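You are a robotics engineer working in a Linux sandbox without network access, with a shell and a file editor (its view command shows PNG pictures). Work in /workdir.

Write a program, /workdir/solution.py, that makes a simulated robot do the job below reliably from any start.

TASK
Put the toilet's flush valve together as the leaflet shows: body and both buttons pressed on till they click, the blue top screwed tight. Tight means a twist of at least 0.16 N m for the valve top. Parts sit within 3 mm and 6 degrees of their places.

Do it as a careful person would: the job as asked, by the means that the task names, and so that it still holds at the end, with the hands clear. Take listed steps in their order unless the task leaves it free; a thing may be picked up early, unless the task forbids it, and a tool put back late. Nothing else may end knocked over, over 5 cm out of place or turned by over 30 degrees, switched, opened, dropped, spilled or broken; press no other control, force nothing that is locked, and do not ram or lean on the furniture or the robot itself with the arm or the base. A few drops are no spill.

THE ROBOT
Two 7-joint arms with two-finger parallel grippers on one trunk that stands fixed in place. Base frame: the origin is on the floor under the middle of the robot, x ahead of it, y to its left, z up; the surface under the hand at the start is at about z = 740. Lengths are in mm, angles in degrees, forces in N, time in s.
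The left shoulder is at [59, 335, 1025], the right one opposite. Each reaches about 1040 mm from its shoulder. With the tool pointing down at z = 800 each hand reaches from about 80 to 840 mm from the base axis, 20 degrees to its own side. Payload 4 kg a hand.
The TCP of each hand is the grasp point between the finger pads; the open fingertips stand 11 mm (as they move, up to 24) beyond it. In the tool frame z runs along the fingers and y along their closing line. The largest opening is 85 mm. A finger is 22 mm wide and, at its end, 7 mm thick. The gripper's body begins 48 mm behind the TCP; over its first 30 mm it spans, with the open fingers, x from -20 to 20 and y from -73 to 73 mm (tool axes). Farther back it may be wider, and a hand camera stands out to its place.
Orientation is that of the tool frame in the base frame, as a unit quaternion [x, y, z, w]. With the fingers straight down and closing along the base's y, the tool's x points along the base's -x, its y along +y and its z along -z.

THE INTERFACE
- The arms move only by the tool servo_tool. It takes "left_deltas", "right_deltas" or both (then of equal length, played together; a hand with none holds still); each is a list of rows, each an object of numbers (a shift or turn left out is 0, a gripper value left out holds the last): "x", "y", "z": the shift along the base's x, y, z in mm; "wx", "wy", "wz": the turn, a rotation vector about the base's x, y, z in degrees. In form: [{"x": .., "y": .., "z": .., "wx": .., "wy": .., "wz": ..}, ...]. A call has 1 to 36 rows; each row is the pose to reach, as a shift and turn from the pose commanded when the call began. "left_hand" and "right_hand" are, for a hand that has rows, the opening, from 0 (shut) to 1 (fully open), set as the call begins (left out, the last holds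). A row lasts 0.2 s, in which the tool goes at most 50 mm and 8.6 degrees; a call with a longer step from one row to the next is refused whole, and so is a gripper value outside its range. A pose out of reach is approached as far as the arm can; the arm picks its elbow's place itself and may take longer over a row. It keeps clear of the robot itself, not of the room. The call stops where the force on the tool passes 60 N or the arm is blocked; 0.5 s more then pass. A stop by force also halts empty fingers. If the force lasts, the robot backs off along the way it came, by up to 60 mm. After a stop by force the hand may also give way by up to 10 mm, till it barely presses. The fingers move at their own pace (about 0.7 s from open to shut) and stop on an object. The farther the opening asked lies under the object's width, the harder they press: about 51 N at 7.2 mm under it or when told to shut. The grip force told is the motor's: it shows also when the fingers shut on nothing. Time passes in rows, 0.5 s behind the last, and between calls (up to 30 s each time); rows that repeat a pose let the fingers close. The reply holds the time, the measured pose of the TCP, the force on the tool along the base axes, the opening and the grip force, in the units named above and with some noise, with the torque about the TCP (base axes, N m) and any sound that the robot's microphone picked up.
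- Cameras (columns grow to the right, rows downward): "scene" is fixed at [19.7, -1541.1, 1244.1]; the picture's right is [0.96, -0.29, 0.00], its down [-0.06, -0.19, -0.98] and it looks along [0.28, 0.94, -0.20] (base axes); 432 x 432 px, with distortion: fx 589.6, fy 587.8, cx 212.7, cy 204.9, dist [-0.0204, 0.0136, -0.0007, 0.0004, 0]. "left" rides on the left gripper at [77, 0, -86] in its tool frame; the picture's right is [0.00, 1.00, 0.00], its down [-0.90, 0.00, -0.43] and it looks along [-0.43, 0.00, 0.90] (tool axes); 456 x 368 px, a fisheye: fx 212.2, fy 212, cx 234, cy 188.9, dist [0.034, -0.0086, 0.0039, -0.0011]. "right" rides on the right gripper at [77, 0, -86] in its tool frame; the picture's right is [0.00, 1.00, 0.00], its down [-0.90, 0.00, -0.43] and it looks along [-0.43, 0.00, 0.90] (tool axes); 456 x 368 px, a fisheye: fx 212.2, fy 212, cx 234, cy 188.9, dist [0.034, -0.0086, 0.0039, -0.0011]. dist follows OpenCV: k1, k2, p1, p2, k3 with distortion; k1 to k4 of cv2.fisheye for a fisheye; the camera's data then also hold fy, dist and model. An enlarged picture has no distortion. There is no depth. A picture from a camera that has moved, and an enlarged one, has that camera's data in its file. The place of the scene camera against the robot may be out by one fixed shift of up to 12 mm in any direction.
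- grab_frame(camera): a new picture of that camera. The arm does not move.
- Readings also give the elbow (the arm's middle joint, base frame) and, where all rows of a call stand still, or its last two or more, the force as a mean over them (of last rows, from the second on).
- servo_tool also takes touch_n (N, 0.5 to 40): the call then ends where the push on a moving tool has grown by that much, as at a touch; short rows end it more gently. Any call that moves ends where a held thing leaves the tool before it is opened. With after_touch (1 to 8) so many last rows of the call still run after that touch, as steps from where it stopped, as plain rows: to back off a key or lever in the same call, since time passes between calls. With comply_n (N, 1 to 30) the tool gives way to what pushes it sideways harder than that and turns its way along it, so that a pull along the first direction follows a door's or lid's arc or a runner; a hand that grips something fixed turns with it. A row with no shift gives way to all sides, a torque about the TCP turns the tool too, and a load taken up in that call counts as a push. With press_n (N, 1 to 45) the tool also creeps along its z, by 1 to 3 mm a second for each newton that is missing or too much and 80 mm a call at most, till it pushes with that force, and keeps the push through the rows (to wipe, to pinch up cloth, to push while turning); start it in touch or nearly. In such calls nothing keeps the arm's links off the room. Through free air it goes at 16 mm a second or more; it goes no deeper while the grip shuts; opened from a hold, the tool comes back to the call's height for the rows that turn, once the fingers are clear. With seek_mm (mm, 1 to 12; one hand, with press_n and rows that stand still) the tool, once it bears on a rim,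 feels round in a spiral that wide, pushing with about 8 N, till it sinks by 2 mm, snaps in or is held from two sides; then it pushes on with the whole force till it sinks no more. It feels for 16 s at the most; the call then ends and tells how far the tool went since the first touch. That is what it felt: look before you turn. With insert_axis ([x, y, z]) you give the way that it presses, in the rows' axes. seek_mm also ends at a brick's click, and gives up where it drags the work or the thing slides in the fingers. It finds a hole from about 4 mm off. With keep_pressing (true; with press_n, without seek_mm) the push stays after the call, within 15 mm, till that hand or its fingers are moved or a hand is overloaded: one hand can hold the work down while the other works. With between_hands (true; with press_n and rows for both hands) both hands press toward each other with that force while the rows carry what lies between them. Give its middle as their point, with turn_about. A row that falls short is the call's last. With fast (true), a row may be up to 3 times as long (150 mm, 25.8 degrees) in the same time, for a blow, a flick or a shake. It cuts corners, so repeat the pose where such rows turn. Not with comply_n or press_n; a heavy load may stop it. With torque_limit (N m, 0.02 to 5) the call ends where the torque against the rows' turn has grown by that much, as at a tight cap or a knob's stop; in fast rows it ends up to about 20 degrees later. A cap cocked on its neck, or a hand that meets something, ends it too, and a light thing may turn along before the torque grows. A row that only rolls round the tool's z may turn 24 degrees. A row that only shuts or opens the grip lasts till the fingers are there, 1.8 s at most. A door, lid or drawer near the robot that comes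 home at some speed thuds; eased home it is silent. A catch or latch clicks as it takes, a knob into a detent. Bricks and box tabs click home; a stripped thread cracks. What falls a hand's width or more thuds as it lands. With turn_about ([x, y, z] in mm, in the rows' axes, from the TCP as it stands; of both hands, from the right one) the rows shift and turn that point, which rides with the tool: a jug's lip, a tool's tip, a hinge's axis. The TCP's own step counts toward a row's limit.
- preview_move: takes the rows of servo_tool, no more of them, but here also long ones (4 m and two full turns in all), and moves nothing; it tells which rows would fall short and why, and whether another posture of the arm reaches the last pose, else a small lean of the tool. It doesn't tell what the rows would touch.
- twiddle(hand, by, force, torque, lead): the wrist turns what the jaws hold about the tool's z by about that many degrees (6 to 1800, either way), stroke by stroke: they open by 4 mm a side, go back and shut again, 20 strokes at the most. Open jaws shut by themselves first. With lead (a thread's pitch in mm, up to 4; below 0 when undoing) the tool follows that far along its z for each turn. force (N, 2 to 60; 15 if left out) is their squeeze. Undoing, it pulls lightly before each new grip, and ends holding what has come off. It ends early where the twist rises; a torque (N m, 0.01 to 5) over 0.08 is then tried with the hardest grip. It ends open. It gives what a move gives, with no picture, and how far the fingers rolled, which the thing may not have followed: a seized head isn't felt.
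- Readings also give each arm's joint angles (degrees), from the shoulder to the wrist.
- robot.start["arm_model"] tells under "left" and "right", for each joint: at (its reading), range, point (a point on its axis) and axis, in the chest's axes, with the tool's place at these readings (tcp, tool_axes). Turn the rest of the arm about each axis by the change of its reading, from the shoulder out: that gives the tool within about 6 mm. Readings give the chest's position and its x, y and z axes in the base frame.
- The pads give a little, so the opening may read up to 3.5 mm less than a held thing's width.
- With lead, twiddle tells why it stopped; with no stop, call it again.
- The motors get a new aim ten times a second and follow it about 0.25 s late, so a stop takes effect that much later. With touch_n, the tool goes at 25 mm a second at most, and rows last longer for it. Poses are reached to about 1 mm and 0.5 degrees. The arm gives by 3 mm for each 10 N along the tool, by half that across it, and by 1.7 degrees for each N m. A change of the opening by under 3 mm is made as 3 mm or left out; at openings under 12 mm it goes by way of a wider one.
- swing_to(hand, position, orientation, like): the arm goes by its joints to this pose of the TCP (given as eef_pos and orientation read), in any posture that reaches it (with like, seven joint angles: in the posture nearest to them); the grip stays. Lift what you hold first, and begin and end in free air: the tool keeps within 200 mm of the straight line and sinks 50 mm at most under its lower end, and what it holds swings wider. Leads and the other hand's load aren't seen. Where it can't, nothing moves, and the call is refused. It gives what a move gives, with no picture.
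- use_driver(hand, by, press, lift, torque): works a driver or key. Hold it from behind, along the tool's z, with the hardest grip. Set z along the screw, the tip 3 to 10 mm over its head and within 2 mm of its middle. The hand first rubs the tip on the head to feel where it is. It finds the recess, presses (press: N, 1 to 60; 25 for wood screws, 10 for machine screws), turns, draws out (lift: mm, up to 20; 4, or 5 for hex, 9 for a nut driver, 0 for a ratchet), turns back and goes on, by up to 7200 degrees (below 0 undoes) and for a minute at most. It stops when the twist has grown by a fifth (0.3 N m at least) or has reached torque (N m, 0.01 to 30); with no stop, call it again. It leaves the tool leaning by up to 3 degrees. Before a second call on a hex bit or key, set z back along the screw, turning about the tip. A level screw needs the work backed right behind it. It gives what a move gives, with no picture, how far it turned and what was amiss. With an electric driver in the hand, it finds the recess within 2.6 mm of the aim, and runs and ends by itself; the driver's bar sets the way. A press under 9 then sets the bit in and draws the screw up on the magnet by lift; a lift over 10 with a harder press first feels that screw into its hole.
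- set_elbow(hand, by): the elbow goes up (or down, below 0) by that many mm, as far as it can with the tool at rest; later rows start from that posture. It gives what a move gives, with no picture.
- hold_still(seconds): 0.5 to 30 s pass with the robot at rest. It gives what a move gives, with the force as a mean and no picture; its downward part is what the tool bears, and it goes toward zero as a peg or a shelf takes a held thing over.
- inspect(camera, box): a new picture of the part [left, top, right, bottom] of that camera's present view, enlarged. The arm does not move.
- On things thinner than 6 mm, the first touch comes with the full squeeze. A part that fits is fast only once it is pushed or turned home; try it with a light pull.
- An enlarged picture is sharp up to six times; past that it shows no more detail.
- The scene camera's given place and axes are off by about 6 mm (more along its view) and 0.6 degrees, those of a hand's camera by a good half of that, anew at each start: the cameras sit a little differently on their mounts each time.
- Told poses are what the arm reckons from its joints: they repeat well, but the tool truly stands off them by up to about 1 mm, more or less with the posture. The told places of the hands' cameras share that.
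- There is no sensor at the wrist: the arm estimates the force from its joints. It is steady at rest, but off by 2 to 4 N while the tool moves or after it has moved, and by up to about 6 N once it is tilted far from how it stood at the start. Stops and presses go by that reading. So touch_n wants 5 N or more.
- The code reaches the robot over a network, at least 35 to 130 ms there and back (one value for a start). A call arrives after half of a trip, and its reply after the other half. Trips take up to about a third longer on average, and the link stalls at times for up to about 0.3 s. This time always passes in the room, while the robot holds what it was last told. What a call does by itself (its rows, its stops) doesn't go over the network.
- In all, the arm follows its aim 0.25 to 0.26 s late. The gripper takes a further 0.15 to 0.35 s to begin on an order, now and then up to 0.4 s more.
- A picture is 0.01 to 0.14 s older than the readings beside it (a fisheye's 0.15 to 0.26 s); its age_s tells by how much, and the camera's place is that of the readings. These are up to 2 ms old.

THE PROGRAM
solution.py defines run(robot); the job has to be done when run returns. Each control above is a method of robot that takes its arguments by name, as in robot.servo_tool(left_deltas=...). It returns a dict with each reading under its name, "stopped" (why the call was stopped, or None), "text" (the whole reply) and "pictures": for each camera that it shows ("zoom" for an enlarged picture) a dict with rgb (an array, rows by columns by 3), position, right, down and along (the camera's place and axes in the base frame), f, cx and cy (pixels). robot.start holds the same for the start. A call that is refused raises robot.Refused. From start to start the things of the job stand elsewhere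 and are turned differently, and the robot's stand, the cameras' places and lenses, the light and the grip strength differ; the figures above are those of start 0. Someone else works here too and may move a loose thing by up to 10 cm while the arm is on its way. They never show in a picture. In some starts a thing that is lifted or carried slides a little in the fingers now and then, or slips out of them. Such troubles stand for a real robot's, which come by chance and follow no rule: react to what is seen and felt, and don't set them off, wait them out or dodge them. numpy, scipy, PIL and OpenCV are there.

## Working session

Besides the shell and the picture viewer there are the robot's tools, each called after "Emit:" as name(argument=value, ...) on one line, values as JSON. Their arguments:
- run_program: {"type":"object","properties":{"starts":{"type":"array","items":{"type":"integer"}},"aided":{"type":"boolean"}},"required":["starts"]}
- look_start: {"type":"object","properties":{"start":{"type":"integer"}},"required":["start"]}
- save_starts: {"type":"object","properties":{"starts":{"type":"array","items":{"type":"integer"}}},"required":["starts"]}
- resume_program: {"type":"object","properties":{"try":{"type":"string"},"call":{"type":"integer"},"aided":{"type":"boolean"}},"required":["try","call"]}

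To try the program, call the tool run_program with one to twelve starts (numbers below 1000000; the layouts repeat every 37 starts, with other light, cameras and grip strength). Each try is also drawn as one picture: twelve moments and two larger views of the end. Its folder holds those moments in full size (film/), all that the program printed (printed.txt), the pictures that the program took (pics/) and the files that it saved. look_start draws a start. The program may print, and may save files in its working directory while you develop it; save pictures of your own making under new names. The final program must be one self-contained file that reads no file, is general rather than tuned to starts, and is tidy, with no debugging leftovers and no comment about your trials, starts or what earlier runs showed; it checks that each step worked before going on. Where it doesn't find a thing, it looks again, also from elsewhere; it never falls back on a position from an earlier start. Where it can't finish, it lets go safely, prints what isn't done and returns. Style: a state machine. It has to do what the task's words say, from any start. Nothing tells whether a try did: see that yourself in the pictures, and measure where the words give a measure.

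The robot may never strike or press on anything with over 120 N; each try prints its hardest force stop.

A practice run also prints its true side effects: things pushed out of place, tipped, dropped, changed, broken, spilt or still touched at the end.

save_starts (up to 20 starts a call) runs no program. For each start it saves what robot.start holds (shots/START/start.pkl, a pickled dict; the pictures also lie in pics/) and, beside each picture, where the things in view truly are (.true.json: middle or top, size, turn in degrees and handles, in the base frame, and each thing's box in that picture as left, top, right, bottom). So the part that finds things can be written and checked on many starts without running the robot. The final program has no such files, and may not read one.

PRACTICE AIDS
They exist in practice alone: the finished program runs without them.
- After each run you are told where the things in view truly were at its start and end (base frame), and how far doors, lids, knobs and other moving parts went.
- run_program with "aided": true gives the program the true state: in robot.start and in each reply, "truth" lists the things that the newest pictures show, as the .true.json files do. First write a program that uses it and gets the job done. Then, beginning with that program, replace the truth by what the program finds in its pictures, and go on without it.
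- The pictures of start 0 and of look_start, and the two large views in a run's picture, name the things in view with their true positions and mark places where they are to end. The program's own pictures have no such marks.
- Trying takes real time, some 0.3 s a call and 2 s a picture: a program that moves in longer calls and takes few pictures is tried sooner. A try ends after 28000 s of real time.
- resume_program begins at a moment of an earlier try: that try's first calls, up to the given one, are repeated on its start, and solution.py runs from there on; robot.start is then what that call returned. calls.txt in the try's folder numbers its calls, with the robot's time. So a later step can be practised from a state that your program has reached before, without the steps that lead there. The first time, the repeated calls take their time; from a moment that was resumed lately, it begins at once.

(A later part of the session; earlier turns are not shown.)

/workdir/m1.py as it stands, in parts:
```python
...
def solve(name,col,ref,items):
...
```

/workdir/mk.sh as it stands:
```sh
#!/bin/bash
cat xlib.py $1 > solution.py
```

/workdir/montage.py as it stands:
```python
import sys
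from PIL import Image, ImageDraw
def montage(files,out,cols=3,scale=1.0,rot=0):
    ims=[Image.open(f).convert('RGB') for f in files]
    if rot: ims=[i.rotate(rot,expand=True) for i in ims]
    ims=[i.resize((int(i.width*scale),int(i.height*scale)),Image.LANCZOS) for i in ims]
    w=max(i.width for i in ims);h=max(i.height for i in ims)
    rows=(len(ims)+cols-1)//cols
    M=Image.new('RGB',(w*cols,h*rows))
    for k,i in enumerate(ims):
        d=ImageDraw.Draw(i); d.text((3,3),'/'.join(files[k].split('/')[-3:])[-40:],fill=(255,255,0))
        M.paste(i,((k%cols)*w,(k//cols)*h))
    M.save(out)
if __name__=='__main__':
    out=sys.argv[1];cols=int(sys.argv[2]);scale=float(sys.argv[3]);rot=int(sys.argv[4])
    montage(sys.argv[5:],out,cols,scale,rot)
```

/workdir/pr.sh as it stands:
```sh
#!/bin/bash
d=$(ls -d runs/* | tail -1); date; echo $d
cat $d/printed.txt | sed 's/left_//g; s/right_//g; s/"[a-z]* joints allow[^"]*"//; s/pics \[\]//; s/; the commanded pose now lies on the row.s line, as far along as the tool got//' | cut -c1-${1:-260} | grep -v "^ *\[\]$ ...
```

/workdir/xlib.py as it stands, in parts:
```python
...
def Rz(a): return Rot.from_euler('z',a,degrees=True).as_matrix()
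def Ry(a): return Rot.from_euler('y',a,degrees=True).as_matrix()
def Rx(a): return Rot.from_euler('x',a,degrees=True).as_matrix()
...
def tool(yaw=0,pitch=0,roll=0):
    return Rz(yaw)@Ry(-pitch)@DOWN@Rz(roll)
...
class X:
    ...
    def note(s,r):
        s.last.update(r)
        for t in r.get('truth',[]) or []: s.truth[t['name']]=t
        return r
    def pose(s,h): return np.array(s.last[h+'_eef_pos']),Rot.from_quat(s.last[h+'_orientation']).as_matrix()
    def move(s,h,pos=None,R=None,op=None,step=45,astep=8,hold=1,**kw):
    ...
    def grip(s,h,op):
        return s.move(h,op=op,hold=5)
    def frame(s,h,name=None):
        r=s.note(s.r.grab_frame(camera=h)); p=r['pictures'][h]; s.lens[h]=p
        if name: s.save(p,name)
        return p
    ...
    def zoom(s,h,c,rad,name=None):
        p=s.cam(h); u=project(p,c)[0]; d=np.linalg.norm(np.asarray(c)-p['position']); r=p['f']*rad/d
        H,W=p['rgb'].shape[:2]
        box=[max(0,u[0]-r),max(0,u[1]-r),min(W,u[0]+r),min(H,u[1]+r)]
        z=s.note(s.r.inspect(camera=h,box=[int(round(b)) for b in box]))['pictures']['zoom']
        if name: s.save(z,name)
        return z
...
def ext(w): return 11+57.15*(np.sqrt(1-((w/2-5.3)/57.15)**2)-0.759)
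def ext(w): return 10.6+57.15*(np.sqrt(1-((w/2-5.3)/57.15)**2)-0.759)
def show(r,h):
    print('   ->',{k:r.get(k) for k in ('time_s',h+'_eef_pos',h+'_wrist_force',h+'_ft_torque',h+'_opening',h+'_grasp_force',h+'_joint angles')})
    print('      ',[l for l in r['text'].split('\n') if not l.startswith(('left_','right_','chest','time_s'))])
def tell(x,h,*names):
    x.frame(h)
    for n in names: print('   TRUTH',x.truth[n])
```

View /workdir/m.png

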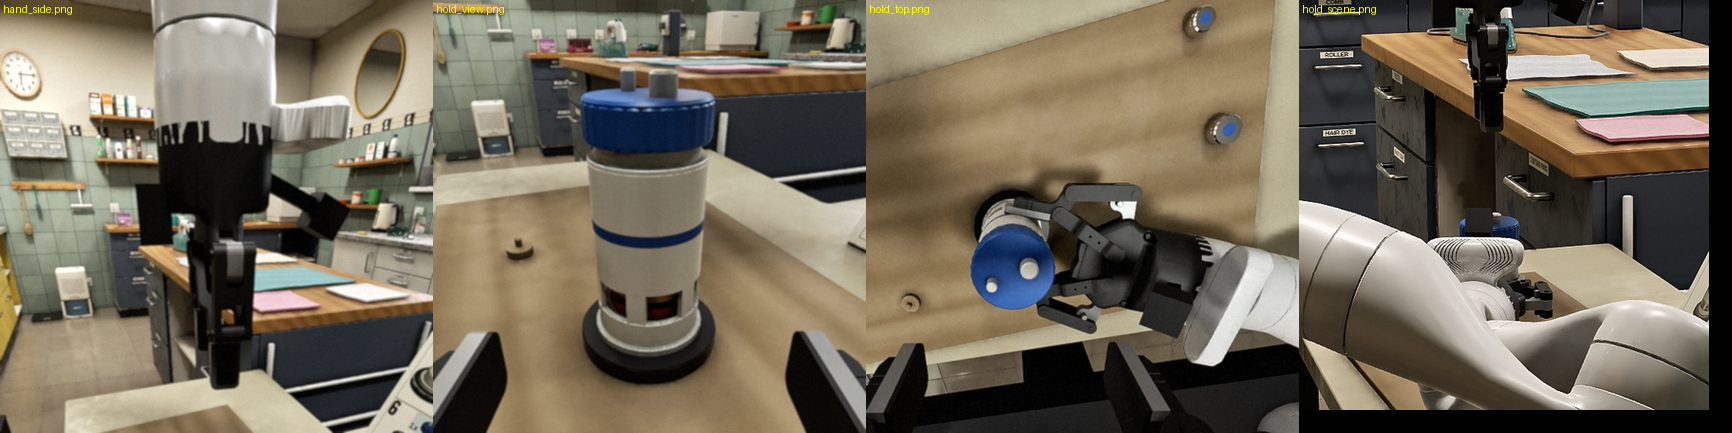

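```bash
cd /workdir
tail -1 runs/009_start0/calls.txt; cat > e8.py <<'EOF'
def run(robot):
    x=X(robot); h='right'
    x.frame('left'); x.frame('right'); x.note(robot.hold_still(seconds=.5))
    def at(c,z): return np.array([c[0],c[1],z])
    x.move('left',[442,35,1000]); x.move('left',[400,400,1050],tool(120,0))
    t,R=x.pose(h); x.grip(h,85); x.move(h,t-R[:,2]*80,R); x.move(h,t-R[:,2]*80+[0,0,150],R)
    r=x.move(h,[442,35,980],tool(-110,0)); show(r,h)
    x.zoom(h,[442,35,870],50,'stems'); x.frame(h)
    top=x.truth['valve top']; print(top); C=np.array(top['centre']); ya=top['yaw']
    R=tool(ya-180,0)
    for n,k,w,off in (('small flush button','sb',18,16),('large flush button','lb',26,-12)):
        c=np.array(x.truth[n]['centre']) if n in x.truth else np.array([497,-179,756.]); e=ext(w)+5
        S=C+Rz(ya)@[off,0,0]
        x.move(h,at(c,950),R,op=w+20); x.move(h,at(c,748+e),R); x.grip(h,0)
        x.move(h,at(c,900+e),R); x.move(h,at(S,896+e),R); x.zoom(h,at(S,890),40,k+'_h')
        r=x.move(h,at(S,870+e),R,step=1,touch_n=5); show(r,h); print('bottom z',r[h+'_eef_pos'][2]-e)
        x.zoom(h,at(S,890),40,k+'_t')
        x.grip(h,w+10); x.move(h,at(S,960),R,op=0); x.zoom(h,at(C,885),45,k+'_r'); tell(x,h,n)
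        e=ext(0)+17
        r=x.move(h,at(S,892+e),R); r=x.move(h,at(S,870+e),R,step=1,touch_n=5); show(r,h); print('bottom z',r[h+'_eef_pos'][2]-e)
        for f in (10,20,30,40,45):
            r=x.note(robot.servo_tool(right_deltas=[{}]*5,press_n=f)); show(r,h); print('bottom z',r[h+'_eef_pos'][2]-e)
            if 'heard' in r['text']: break
        x.move(h,at(S,990),R,op=60); x.zoom(h,at(C,885),45,k+'_p'); tell(x,h,n,'valve top')
EOF
./mk.sh e8.py
```

```text
139 326.2 s inspect
```

Emit:
resume_program(try="009_start0", call=127, aided=true)

```text
start 0: the program ran to its end; ended at 325 s after 51 calls; force stops 0; side effects: none; picture: runs/010_start0/film.png
truly, at the start (base frame, mm): valve outlet middle [441.0, 35.0, 784.0], turned -133.0 degrees; outlet washer middle [373.0, 171.0, 759.0], turned -87.0 degrees; lift tube middle [554.0, 60.0, 790.0], turned -158.0 degrees; ring float middle [398.0, 268.0, 765.0], turned -87.0 degrees; valve body middle [491.0, 191.0, 777.0], turned -53.0 degrees; valve top middle [326.0, 56.0, 762.0], turned -106.0 degrees; large flush button middle [497.0, -178.0, 756.0], turned -57.0 degrees; small flush button middle [584.0, -150.0, 756.0], turned 166.0 degrees; flush valve board middle [450.0, 55.0, 752.0], turned -87.0 degrees; flush valve leaflet middle [774.0, -104.0, 873.0], turned -86.0 degrees
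truly, at the end (base frame, mm): valve outlet middle [443.0, 35.0, 784.0], turned -15.0 degrees; outlet washer middle [442.0, 35.0, 781.0], turned 30.0 degrees; valve body middle [443.0, 35.0, 818.0], turned -123.0 degrees; valve top middle [443.0, 35.0, 875.0], turned 17.0 degrees; large flush button middle [431.0, 32.0, 888.0], turned -63.0 degrees; small flush button middle [458.0, 40.0, 888.0], turned 165.0 degrees; flush valve board middle [450.0, 55.0, 752.0], turned -87.0 degrees; flush valve leaflet middle [774.0, -104.0, 873.0], turned -86.0 degrees
truly, parts that move: brown carton right top flap turns from 90 (shut) to 0 (open) degrees: -0 at the start, -0 to -0 on the way, -0 at the end; brown carton back wall turns from 90 (shut) to 0 (open) degrees: 178 at the start, 178 to 178 on the way, 178 at the end; brown carton back top flap turns from 90 (shut) to 0 (open) degrees: 0 at the start, 0 to 0 on the way, 0 at the end
lush button', 'centre': [430.0, 31.0, 889.0], 'size': [26.0, 26.0, 17.0], 'yaw': -63.0, 'tilt': 0, 'foot_top_z': [881.0, 898.0]}
right move err [-0.   0.  -1.1] 0.3 F [-0.7, 1.4, -0.3] open 0.0 36.4 stop None pics [] t 314.0
right move err [-0.2  0.1 10.8] 0.3 F [-0.4, 0.4, 0.6] open 0.0 40.8 stop stopped in row 15 (right hand): the force on the tool changed by as much as was asked; the commanded pose now lies on the row's line, as far along as the tool got pics [] t 317.7
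   -> {'time_s': 317.7, 'right_eef_pos': [430.3, 31.6, 921.9], 'right_wrist_force': [-0.4, 0.4, 0.6], 'right_ft_torque': [-0.01, -0.04, 0.12], 'right_opening': 0.0, 'right_grasp_force': 40.8, 'right_joint angles': [39.7, 34.6, -7.6, 82.2, 4.9, 63.4, -31.0]}
       ["right joints allow a turn about the tool's z of: [190.0, -250.0]", "stopped in row 15 (right hand): the force on the tool changed by as much as was asked; the commanded pose now lies on the row's line, as far along as the tool got"]
bottom z 880.7731374673365
   -> {'time_s': 319.5, 'right_eef_pos': [430.6, 31.8, 921.7], 'right_wrist_force': [-1.8, -0.6, 9.6], 'right_ft_torque': [0.0, 0.05, 0.08], 'right_opening': 0.0, 'right_grasp_force': 40.7, 'right_joint angles': [39.6, 34.5, -7.6, 82.4, 4.9, 63.1, -31.0]}
       ["right joints allow a turn about the tool's z of: [190.0, -250.0]"]
bottom z 880.5731374673366
   -> {'time_s': 321.1, 'right_eef_pos': [430.6, 32.0, 921.5], 'right_wrist_force': [-4.5, -3.3, 21.2], 'right_ft_torque': [-0.08, 0.13, 0.08], 'right_opening': 0.0, 'right_grasp_force': 40.7, 'right_joint angles': [39.6, 34.5, -7.6, 82.5, 4.9, 62.9, -31.0]}
       ["right joints allow a turn about the tool's z of: [190.0, -250.0]"]
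bottom z 880.3731374673365
   -> {'time_s': 322.7, 'right_eef_pos': [431.0, 32.5, 920.6], 'right_wrist_force': [-5.1, -4.7, 27.8], 'right_ft_torque': [-0.13, 0.14, 0.14], 'right_opening': 0.0, 'right_grasp_force': 41.0, 'right_joint angles': [39.7, 34.6, -7.6, 82.6, 4.9, 62.6, -31.0]}
       ["right joints allow a turn about the tool's z of: [190.0, -250.0]", 'heard: snap']
bottom z 879.4731374673365
right move err [ -0.6  -1.2 -17.3] 0.5 F [0.0, 1.6, 0.0] open 60.4 0.1 stop None pics [] t 324.5
   TRUTH {'name': 'large flush button', 'centre': [431.0, 32.0, 888.0], 'size': [26.0, 26.0, 17.0], 'yaw': -63.0, 'tilt': 0, 'foot_top_z': [880.0, 897.0]}
   TRUTH {'name': 'valve top', 'centre': [443.0, 35.0, 875.0], 'size': [59.0, 59.0, 29.0], 'yaw': 17.0, 'tilt': 0, 'foot_top_z': [861.0, 890.0]}
```

```bash
cd /workdir; ./pr.sh 170 | grep -v "move err.*stop None" | head -60; cd $(ls -d runs/* | tail -1); python3 ../../montage.py /workdir/m.png 4 0.8 180 sb_h.png sb_t.png sb_r.png sb_p.png lb_h.png lb_t.png lb_r.png lb_p.png
```

```text
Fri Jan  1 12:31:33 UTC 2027
runs/010_start0
   -> {'time_s': 264.4, 'eef_pos': [442.7, 34.6, 980.5], 'wrist_force': [0.3, 0.4, 0.6], 'ft_torque': [0.05, -0.11, 0.2], 'opening': 85.2, 'grasp_force': 0.1, 'joint angl
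{'name': 'valve top', 'centre': [442.0, 35.0, 875.0], 'size': [59.0, 59.0, 29.0], 'yaw': 17.0, 'tilt': 0, 'foot_top_z': [861.0, 890.0]}
right move err [ 0.6 -0.5 11.1] 0.5 F [-0.9, -0.5, 0.8] open 18.0 50.9 stop stopped in row 19 (right hand): the force on the tool changed by as much as was asked  t 279.8
   -> {'time_s': 279.8, 'eef_pos': [457.9, 39.2, 910.4], 'wrist_force': [-0.9, -0.5, 0.8], 'ft_torque': [0.09, -0.1, 0.1], 'opening': 18.0, 'grasp_force': 50.9, 'joint an
       [, "stopped in row 19 (right hand): the force on the tool changed by as much as was asked"]
bottom z 881.1467482992315
   TRUTH {'name': 'small flush button', 'centre': [457.0, 39.0, 889.0], 'size': [18.0, 18.0, 17.0], 'yaw': 166.0, 'tilt': 0, 'foot_top_z': [881.0, 898.0]}
right move err [ 1.1  0.3 10.8] 0.3 F [-0.5, 1.3, 0.6] open 0.0 41.0 stop stopped in row 16 (right hand): the force on the tool changed by as much as was asked  t 288.9
   -> {'time_s': 288.9, 'eef_pos': [458.4, 40.0, 921.9], 'wrist_force': [-0.5, 1.3, 0.6], 'ft_torque': [-0.18, -0.27, 0.17], 'opening': 0.0, 'grasp_force': 41.0, 'joint a
       [, "stopped in row 16 (right hand): the force on the tool changed by as much as was asked"]
bottom z 880.7731374673365
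   -> {'time_s': 290.5, 'eef_pos': [458.4, 40.3, 921.6], 'wrist_force': [-0.3, 0.8, 9.3], 'ft_torque': [-0.16, -0.2, 0.18], 'opening': 0.0, 'grasp_force': 40.9, 'joint an
bottom z 880.4731374673365
   -> {'time_s': 292.2, 'eef_pos': [458.5, 41.2, 921.3], 'wrist_force': [-2.2, -1.1, 19.6], 'ft_torque': [-0.23, -0.15, 0.16], 'opening': 0.0, 'grasp_force': 41.0, 'joint
bottom z 880.1731374673365
   -> {'time_s': 293.8, 'eef_pos': [458.6, 41.1, 920.3], 'wrist_force': [-4.1, -2.4, 28.6], 'ft_torque': [-0.33, 0.01, 0.18], 'opening': 0.0, 'grasp_force': 40.3, 'joint 
       [, 'heard: snap']
bottom z 879.1731374673365
   TRUTH {'name': 'small flush button', 'centre': [457.0, 39.0, 888.0], 'size': [18.0, 18.0, 17.0], 'yaw': 165.0, 'tilt': 0, 'foot_top_z': [880.0, 897.0]}
   TRUTH {'name': 'valve top', 'centre': [442.0, 35.0, 875.0], 'size': [59.0, 59.0, 29.0], 'yaw': 17.0, 'tilt': 0, 'foot_top_z': [861.0, 890.0]}
right move err [ 0.7 -0.1 17.6] 0.1 F [-1.6, 1.2, 0.9] open 25.6 51.3 stop stopped in row 13 (right hand): the force on the tool changed by as much as was asked  t 309.1
   -> {'time_s': 309.1, 'eef_pos': [431.2, 31.4, 916.5], 'wrist_force': [-1.6, 1.2, 0.9], 'ft_torque': [-0.17, -0.33, 0.12], 'opening': 25.6, 'grasp_force': 51.3, 'joint 
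       [, "stopped in row 13 (right hand): the force on the tool changed by as much as was asked"]
bottom z 887.6479483684126
   TRUTH {'name': 'large flush button', 'centre': [430.0, 31.0, 889.0], 'size': [26.0, 26.0, 17.0], 'yaw': -63.0, 'tilt': 0, 'foot_top_z': [881.0, 898.0]}
right move err [-0.2  0.1 10.8] 0.3 F [-0.4, 0.4, 0.6] open 0.0 40.8 stop stopped in row 15 (right hand): the force on the tool changed by as much as was asked  t 317.7
   -> {'time_s': 317.7, 'eef_pos': [430.3, 31.6, 921.9], 'wrist_force': [-0.4, 0.4, 0.6], 'ft_torque': [-0.01, -0.04, 0.12], 'opening': 0.0, 'grasp_force': 40.8, 'joint a
       [, "stopped in row 15 (right hand): the force on the tool changed by as much as was asked"]
bottom z 880.7731374673365
   -> {'time_s': 319.5, 'eef_pos': [430.6, 31.8, 921.7], 'wrist_force': [-1.8, -0.6, 9.6], 'ft_torque': [0.0, 0.05, 0.08], 'opening': 0.0, 'grasp_force': 40.7, 'joint ang
bottom z 880.5731374673366
   -> {'time_s': 321.1, 'eef_pos': [430.6, 32.0, 921.5], 'wrist_force': [-4.5, -3.3, 21.2], 'ft_torque': [-0.08, 0.13, 0.08], 'opening': 0.0, 'grasp_force': 40.7, 'joint 
bottom z 880.3731374673365
   -> {'time_s': 322.7, 'eef_pos': [431.0, 32.5, 920.6], 'wrist_force': [-5.1, -4.7, 27.8], 'ft_torque': [-0.13, 0.14, 0.14], 'opening': 0.0, 'grasp_force': 41.0, 'joint 
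       [, 'heard: snap']
bottom z 879.4731374673365
   TRUTH {'name': 'large flush button', 'centre': [431.0, 32.0, 888.0], 'size': [26.0, 26.0, 17.0], 'yaw': -63.0, 'tilt': 0, 'foot_top_z': [880.0, 897.0]}
   TRUTH {'name': 'valve top', 'centre': [443.0, 35.0, 875.0], 'size': [59.0, 59.0, 29.0], 'yaw': 17.0, 'tilt': 0, 'foot_top_z': [861.0, 890.0]}
```

View /workdir/m.png

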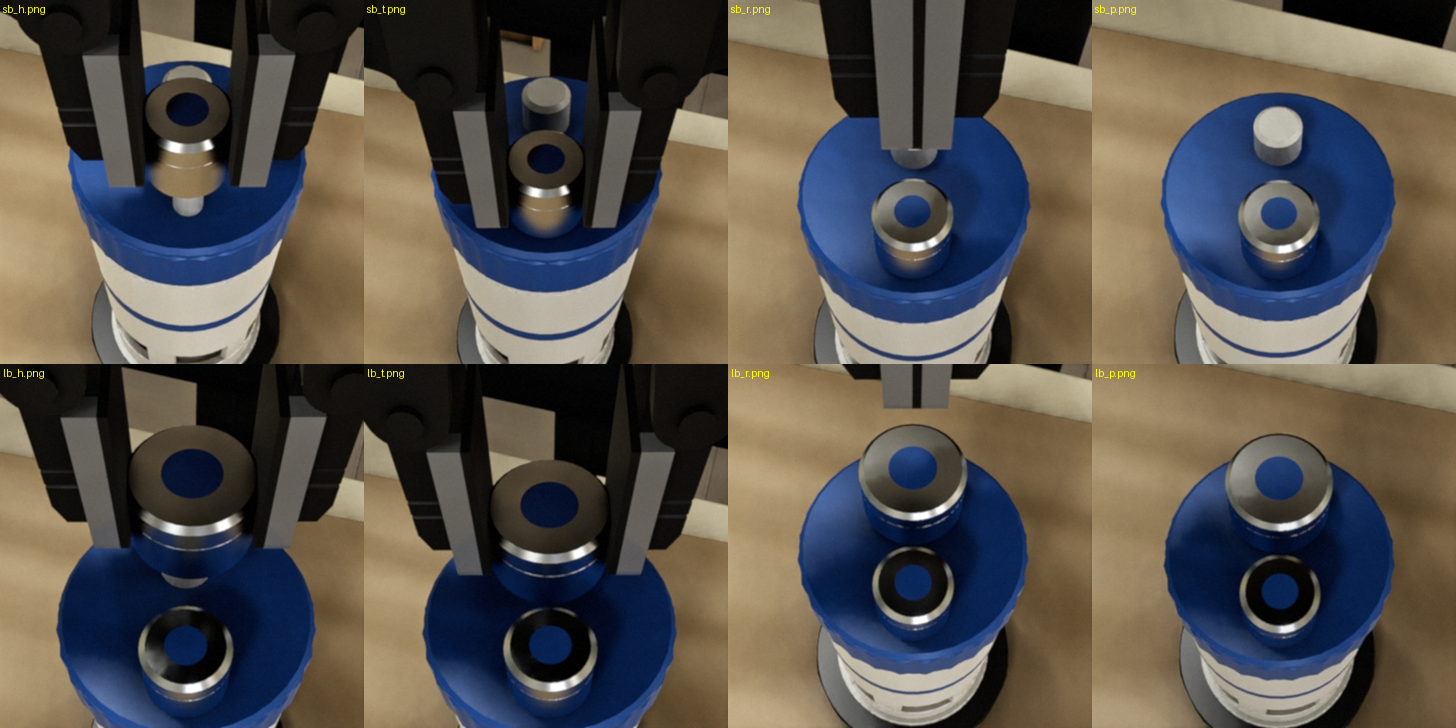

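```bash
cd /workdir
cat > e9.py <<'EOF'
import pickle
def run(robot):
    x=X(robot); log=[]
    def mv(h,pos,R,**k):
        q0=x.last[h+'_joint angles']; p0,R0=x.pose(h); t0=x.last['time_s']
        w=Rot.from_matrix(R@R0.T).as_rotvec(degrees=True); d=np.array(pos)-p0
        t=time.time(); pv=robot.preview_move(**{h+'_deltas':[dict(x=d[0],y=d[1],z=d[2],wx=w[0],wy=w[1],wz=w[2])]})['text']; t=time.time()-t
        t1=time.time(); r=x.move(h,pos,R,**k)
        print('     ',pv[:150],round(t,2),round(time.time()-t1,1),round(r['time_s']-t0,1),r[h+'_joint angles'])
        log.append((h,q0,p0,R0,np.array(pos,float),R,r[h+'_joint angles'],x.pose(h),r[h+'_elbow']))
    mv('left',[330,450,1050],tool(120,0))
    h='right'
    for pos,R in [([450,-100,1050],tool(-120,0)),([550,100,1000],tool(-200,0)),([300,-350,900],tool(-150,0)),([450,-200,920],tool(-150,-45)),([450,-200,920],Ry(40)@tool(-150,0)),([450,-200,920],Ry(-60)@tool(-150,0)),([450,-100,950],Rx(80)@tool(-90,0)),([400,-100,920],Rx(-50)@tool(-90,0)),([300,-100,900],tool(-90,0)),([280,0,900],Ry(-50)@tool(-180,0)),([500,-300,1000],tool(-180,0)),([500,-300,1000],tool(-280,0))]:
        mv(h,pos,R)
    r=x.note(robot.set_elbow(hand=h,by=200)); print(r['time_s'],r[h+'_joint angles'],r[h+'_elbow'])
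    mv(h,[480,-250,1000],tool(-200,0))
    for k in range(3):
        p=np.array([480,-250,1000.])+np.random.randn(3)*[20,20,20]
        x.move(h,p,tool(-200,0),hold=0)
        print(np.round(np.array(x.note(robot.hold_still(seconds=.5))[h+'_eef_pos'])-p,1))
        for i in range(3): x.move(h,p,tool(-200,0),hold=0)
    mv(h,[330,-450,1050],tool(-120,0))
    h='left'
    for pos,R in [([450,100,1050],tool(200,0)),([550,-100,1000],tool(130,0)),([450,100,930],Rx(-85)@tool(90,0)),([450,200,920],Ry(-45)@tool(180,0)),([400,200,920],Rx(45)@tool(180,0)),([330,450,1050],tool(120,0))]:
        mv(h,pos,R)
    r=x.move(h,[500,200,1050],tool(220,0),step=120,astep=20,fast=True)
    r=x.move(h,[500,200,1050],tool(70,0),astep=23)
    pickle.dump((log,robot.start['arm_model'],robot.start['chest position']),open('log.pkl','wb'))
EOF
./mk.sh e9.py
```

```text
(no output)
```

Emit:
run_program(starts=[0])

```text
start 0: the program ran to its end; ended at 90 s after 60 calls; force stops 0; side effects: none; picture: runs/011_start0/film.png
truly, at the start (base frame, mm): valve outlet middle [441.0, 35.0, 784.0], turned -133.0 degrees; outlet washer middle [373.0, 171.0, 759.0], turned -87.0 degrees; lift tube middle [554.0, 60.0, 790.0], turned -158.0 degrees; ring float middle [398.0, 268.0, 765.0], turned -87.0 degrees; valve body middle [491.0, 191.0, 777.0], turned -53.0 degrees; valve top middle [326.0, 56.0, 762.0], turned -106.0 degrees; large flush button middle [497.0, -178.0, 756.0], turned -57.0 degrees; small flush button middle [584.0, -150.0, 756.0], turned 166.0 degrees; flush valve board middle [450.0, 55.0, 752.0], turned -87.0 degrees; flush valve leaflet middle [774.0, -104.0, 873.0], turned -86.0 degrees
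truly, at the end (base frame, mm): valve outlet middle [441.0, 35.0, 784.0], turned -133.0 degrees; outlet washer middle [373.0, 171.0, 759.0], turned -87.0 degrees; lift tube middle [554.0, 60.0, 790.0], turned -158.0 degrees; ring float middle [398.0, 268.0, 765.0], turned -87.0 degrees; valve body middle [491.0, 191.0, 777.0], turned -53.0 degrees; valve top middle [326.0, 56.0, 762.0], turned -106.0 degrees; large flush button middle [497.0, -178.0, 756.0], turned -57.0 degrees; small flush button middle [584.0, -150.0, 756.0], turned 166.0 degrees; flush valve board middle [450.0, 55.0, 752.0], turned -87.0 degrees
.4  0.2 -0.4] 0.2 F [-0.4, 0.7, 0.7] open 85.2 0.1 stop None pics [] t 57.0
right move err [ 0.6 -0.3  0.6] 0.3 F [0.8, 0.9, 0.5] open 85.2 0.1 stop None pics [] t 57.8
right move err [ 0.2 -0.1 -0.3] 0.2 F [0.7, 0.7, 0.1] open 85.2 0.0 stop None pics [] t 58.8
right move err [-0.7 -0.4  0.7] 0.3 F [0.7, -0.4, 0.5] open 85.2 0.0 stop None pics [] t 59.9
[-0.7 -0.6  0.3]
right move err [-0.2  0.3 -0.4] 0.3 F [0.5, 0.1, 0.0] open 85.2 0.1 stop None pics [] t 61.8
right move err [0.6 0.1 0.5] 0.3 F [0.0, -0.4, 0.9] open 85.2 0.1 stop None pics [] t 62.7
right move err [-0.3  0.2  0.3] 0.3 F [0.2, 0.3, 1.0] open 85.2 0.1 stop None pics [] t 63.5
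right move err [ 8.6 11.3 -1.9] 4.5 F [-1.4, 0.2, -0.1] open 85.2 0.0 stop None pics [] t 66.5
      right hand would fall short: row 1 (row 1: joint 6, 7 at its end (1 is at the shoulder); short by 15.0 mm and 4.0 degrees; another posture of the arm  0.21 1.7 3.0 [-65.2, 64.7, -131.1, 105.6, -130.0, -117.4, 175.5]
left move err [ 0.1 -0.1  0. ] 0.5 F [0.1, -1.5, -1.5] open 85.2 0.1 stop None pics [] t 70.0
      every row is in reach 0.13 1.9 3.5 [31.3, 20.4, 1.1, 80.5, -0.1, 79.5, -50.3]
left move err [-0.5  0.4 -0.3] 0.3 F [-0.4, -2.3, -0.2] open 85.2 0.1 stop None pics [] t 72.9
      every row is in reach 0.32 1.6 2.9 [38.2, 54.3, -12.0, 29.6, 9.6, 96.7, 5.8]
left move err [0.4 0.8 0.6] 0.3 F [1.8, -4.3, 0.2] open 85.2 0.0 stop None pics [] t 76.6
      every row is in reach 0.13 2.0 3.7 [-55.0, 95.8, -79.8, 113.9, 7.4, 29.6, 95.1]
left move err [  1.8 -57.5   5.8] 56.0 F [0.1, -4.2, -1.0] open 85.2 0.0 stop None pics [] t 78.6
      left hand would fall short: row 1 (row 1: joint 4 at its end (1 is at the shoulder); short by 58.0 mm and 56.0 degrees; another posture of the arm rea 0.38 1.2 2.0 [-58.0, 77.5, -78.4, 145.1, -11.0, -29.0, 83.8]
left move err [ 52.9 -56.6   6.1] 107.4 F [0.4, -3.6, 0.1] open 85.2 0.0 stop None pics [] t 79.7
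      left hand would fall short: row 1 (row 1: joint 4 at its end (1 is at the shoulder); short by 78.0 mm and 107.0 degrees; another posture of the arm re 0.15 0.6 1.1 [-57.9, 77.5, -80.2, 145.0, -16.4, -29.8, 87.6]
left move err [ 0.  -0.7  0.8] 0.3 F [0.2, -2.2, -0.8] open 85.2 0.0 stop None pics [] t 82.9
      every row is in reach 0.12 1.7 3.2 [-103.5, 10.2, -89.1, 105.0, 10.7, 75.4, 71.8]
left move err [-0.3 -0.3 -0.8] 0.4 F [-1.1, -1.5, 0.0] open 85.2 0.0 stop None pics [] t 86.2
left move err [-0.2  0.9 -0.4] 0.5 F [1.4, -1.2, 0.8] open 85.2 0.0 stop None pics [] t 89.3
```

```bash
cd /workdir; ./pr.sh 230 | sed 's/F \[.*stop None//'| head -24
```

```text
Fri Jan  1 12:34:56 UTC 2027
runs/011_start0
left move err [-0.6 -0.3  0. ] 0.3   t 3.9
      every row is in reach 0.13 2.4 3.9 [-24.4, -0.8, -0.1, 106.7, 0.0, 74.4, 84.4]
right move err [ 0.4 -0.2  0. ] 0.4   t 8.1
      every row is in reach 0.13 2.5 4.2 [23.8, 20.5, -9.9, 80.8, 3.8, 78.9, 26.1]
right move err [ 0.  -0.1 -0.5] 0.6   t 11.1
      every row is in reach 0.34 1.7 3.0 [42.6, 53.2, 6.7, 30.9, -5.8, 95.7, -59.2]
right move err [-1.  0.  1.] 0.3   t 14.7
      every row is in reach 0.12 2.1 3.6 [-7.9, 4.0, -2.9, 134.2, 0.3, 41.5, 34.7]
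right move err [2.6 0.4 0.2] 0.5   t 19.1
      every row is in reach 0.42 2.6 4.4 [-49.8, 43.2, -84.1, 144.8, -54.3, -38.1, 79.7]
right move err [-2.2  0.  -0.6] 0.4   t 23.2
      every row is in reach 0.13 2.5 4.1 [-13.6, 67.2, -70.2, 66.2, -148.5, -109.4, 159.9]
right move err [ 0.  -0.1 -0.3] 13.5   t 26.8
      right hand would fall short: row 1 (row 1: joint 4 at its end (1 is at the shoulder); short by 0.0 mm and 13.0 degrees; no clear posture reaches the l 0.39 2.2 3.6 [-11.7, 32.4, -67.7, 144.8, -70.6, -63.0, 70.1]
right move err [   0.4 -100.1  -29.8] 84.8   t 27.8
      right hand would fall short: row 1 (row 1: joint 4 at its end (1 is at the shoulder); short by 104.0 mm and 85.0 degrees; another posture of the arm r 0.15 0.6 1.0 [-14.6, 37.0, -74.2, 144.8, -71.9, -68.8, 72.7]
right move err [ 2.3 -6.5  0.1] 7.1   t 31.3
      right hand would fall short: row 1 (row 1: joint 6, 7 at its end (1 is at the shoulder); short by 7.0 mm and 7.0 degrees; another posture of the arm r 0.2 2.1 3.5 [24.0, 61.8, -62.8, 78.8, -123.4, -117.5, 175.4]
right move err [ 0.1 -0.5 -0.2] 0.1   t 33.6
      every row is in reach 0.39 1.2 2.3 [-9.1, 51.9, -91.9, 118.4, -125.1, -74.2, 165.1]
right move err [ 0.   0.4 -0.5] 0.2   t 37.5
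      every row is in reach 0.14 2.2 3.9 [67.3, 35.7, -35.1, 126.7, -103.3, -73.4, 21.2]
```

```bash
cd /workdir && ./pr.sh 200 | sed 's/F \[.*stop None//' | sed -n 25,42p; cat > k1.py <<'EOF'
import pickle,numpy as np
from scipy.spatial.transform import Rotation as Rot
log,model,chest=pickle.load(open('runs/011_start0/log.pkl','rb'))
def fk(h,q):
    m=model[h]; R=np.eye(3); t=np.array(chest,float); P=[];A=[]
    for i in range(7):
        p=np.array(m['point'][i]);a=np.array(m['axis'][i]); P.append(R@p+t);A.append(R@a)
        r=Rot.from_rotvec(a/np.linalg.norm(a)*np.radians(q[i]-m['at'][i])).as_matrix()
        t=t+R@(p-r@p); R=R@r
    tcp=R@np.array(m['tcp'])+t
    return tcp,R@np.array(m['tool_axes']).T,np.array(P),np.array(A)
def sim(h,q,p0,R0,p1,R1,W=np.ones(7),lam=1e-3,n=30,ko=.3,null=0):
    q=np.array(q,float); lim=np.array(model[h]['range']); w=Rot.from_matrix(R1@R0.T).as_rotvec()
    for i in list(range(1,n+1))+[n]*3:
        p=p0+(p1-p0)*i/n; R=Rot.from_rotvec(w*i/n).as_matrix()@R0
        for _ in range(2):
            t,Rt,P,A=fk(h,q)
            e=np.r_[(p-t)/1000,ko*Rot.from_matrix(R@Rt.T).as_rotvec()]
            J=np.vstack([np.cross(A,(t-P)/1000).T,ko*A.T]); Wi=W.copy()
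            for _ in range(3):
                dq=np.degrees(Wi*(J.T@np.linalg.solve((J*Wi)@J.T+lam**2*np.eye(6),e)))
                bad=((q+dq>lim[:,1])|(q+dq<lim[:,0]))&(Wi>0)
                if not bad.any(): break
                Wi[bad]=0
            q=np.clip(q+np.clip(dq,-15,15),lim[:,0],lim[:,1])
    return q
if __name__=='__main__':
  for h,q0,p0,R0,p1,R1,q1,(pm,Rm),el in log:
    q=sim(h,q0,p0,R0,p1,R1,lam=.01)
    print(h[0],np.round(q1).astype(int),'pred err',np.round(q-q1).astype(int),'fk',np.round(fk(h,q1)[0]-pm,1))
EOF
python3 k1.py
```

```text
right move err [-0.6  0.3  0.2] 0.6   t 41.0
      every row is in reach 0.3 2.1 3.5 [-38.0, 39.6, -74.4, 88.4, -142.1, -81.4, 141.5]
right move err [ 0.2 -0.6 -0.1] 0.6   t 44.6
      every row is in reach 0.14 2.0 3.6 [-27.0, 28.0, -47.5, 88.3, -158.9, -73.7, 56.4]
46.4 [-11.5, 22.5, -22.2, 88.8, -171.2, -70.9, 67.7] [215.0, -367.9, 1414.1]
right move err [0.6 0.5 0.4] 0.2   t 49.5
      every row is in reach 0.13 1.8 3.1 [-17.0, 23.8, -40.2, 91.3, -164.1, -71.0, 133.9]
right move err [-0.4 -0.2 -0.7] 0.4   t 50.3
[-0.4 -0.4 -0.1]
right move err [-0.4 -0.5  0. ] 0.3   t 52.3
right move err [1.  0.2 0. ] 0.5   t 53.1
right move err [0.3 0.4 0. ] 0.2   t 54.0
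right move err [-0.6  0.2 -0.5] 0.1   t 55.0
[-0.4  0.2 -0.4]
right move err [-0.4  0.2 -0.4] 0.2   t 57.0
right move err [ 0.6 -0.3  0.6] 0.3   t 57.8
right move err [ 0.2 -0.1 -0.3] 0.2   t 58.8
right move err [-0.7 -0.4  0.7] 0.3   t 59.9
l [-24  -1   0 107   0  74  84] pred err [0 0 0 0 0 0 0] fk [-0.3  0.5 -0.1]
r [ 24  20 -10  81   4  79  26] pred err [ 0  0  1  0 -1  0  1] fk [-0.3  0.6  0.2]
r [ 43  53   7  31  -6  96 -59] pred err [ 0  0  0 -1  0  1  0] fk [ 0.4  0.3 -0.2]
r [ -8   4  -3 134   0  42  35] pred err [10  0 11  0 -1  0  2] fk [-0.1  0.  -0.3]
r [-50  43 -84 145 -54 -38  80] pred err [ 33 -29  58   0 -96  60  93] fk [0.2 0.2 0.1]
r [ -14   67  -70   66 -148 -109  160] pred err [ 1 -1  3 -1 -2  0  2] fk [ 0.  -0.   0.1]
r [-12  32 -68 145 -71 -63  70] pred err [ 11  31 -19  -2  -2 -51  -1] fk [0.2 0.4 0.1]
r [-15  37 -74 145 -72 -69  73] pred err [-38  43   2 -30  54  99  41] fk [-0.1  0.3  0.2]
r [  24   62  -63   79 -123 -118  175] pred err [ 3 -1  4  3 -3  2 -2] fk [-0.2  0.1  0.1]
r [  -9   52  -92  118 -125  -74  165] pred err [ 0  1 -1  0  0 -1 -1] fk [-0.2  0.7  0.2]
r [  67   36  -35  127 -103  -73   21] pred err [-10   6 -15   0   3 -11  -2] fk [-0.3  0.5 -0. ]
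r [ -38   40  -74   88 -142  -81  142] pred err [ 18 -15  40   1 -24  10  21] fk [-0.1  0.7  0.1]
r [ -27   28  -48   88 -159  -74   56] pred err [-1  0  0  1  0  1  0] fk [-0.   0.2  0. ]
r [ -17   24  -40   91 -164  -71  134] pred err [-1  0 -2  0  1  0 -1] fk [-0.5  0.7 -0.1]
r [ -65   65 -131  106 -130 -117  176] pred err [-2 -1 -2  5 -1  4 -2] fk [-0.1  0.1 -0.4]
l [ 31  20   1  80   0  80 -50] pred err [-13   1 -19   0   6   0  -6] fk [ 0.3 -0.2  0.2]
l [ 38  54 -12  30  10  97   6] pred err [ 0  0  0 -1  0  0  0] fk [ 0.   0.7 -0.5]
l [-55  96 -80 114   7  30  95] pred err [  1  -3   4   0 -10   0  10] fk [ 0.2  0.2 -0.1]
l [-58  78 -78 145 -11 -29  84] pred err [ 41 -36  -3  -2 -64 -45 -37] fk [-0.8 -0.4  0.2]
l [-58  78 -80 145 -16 -30  88] pred err [  76  -30   34  -51 -116  -70   12] fk [-0.5  0.1 -0.1]
l [-104   10  -89  105   11   75   72] pred err [ 2 -7 10  0 -7 -1 10] fk [-0.2 -0.1 -0.1]
```

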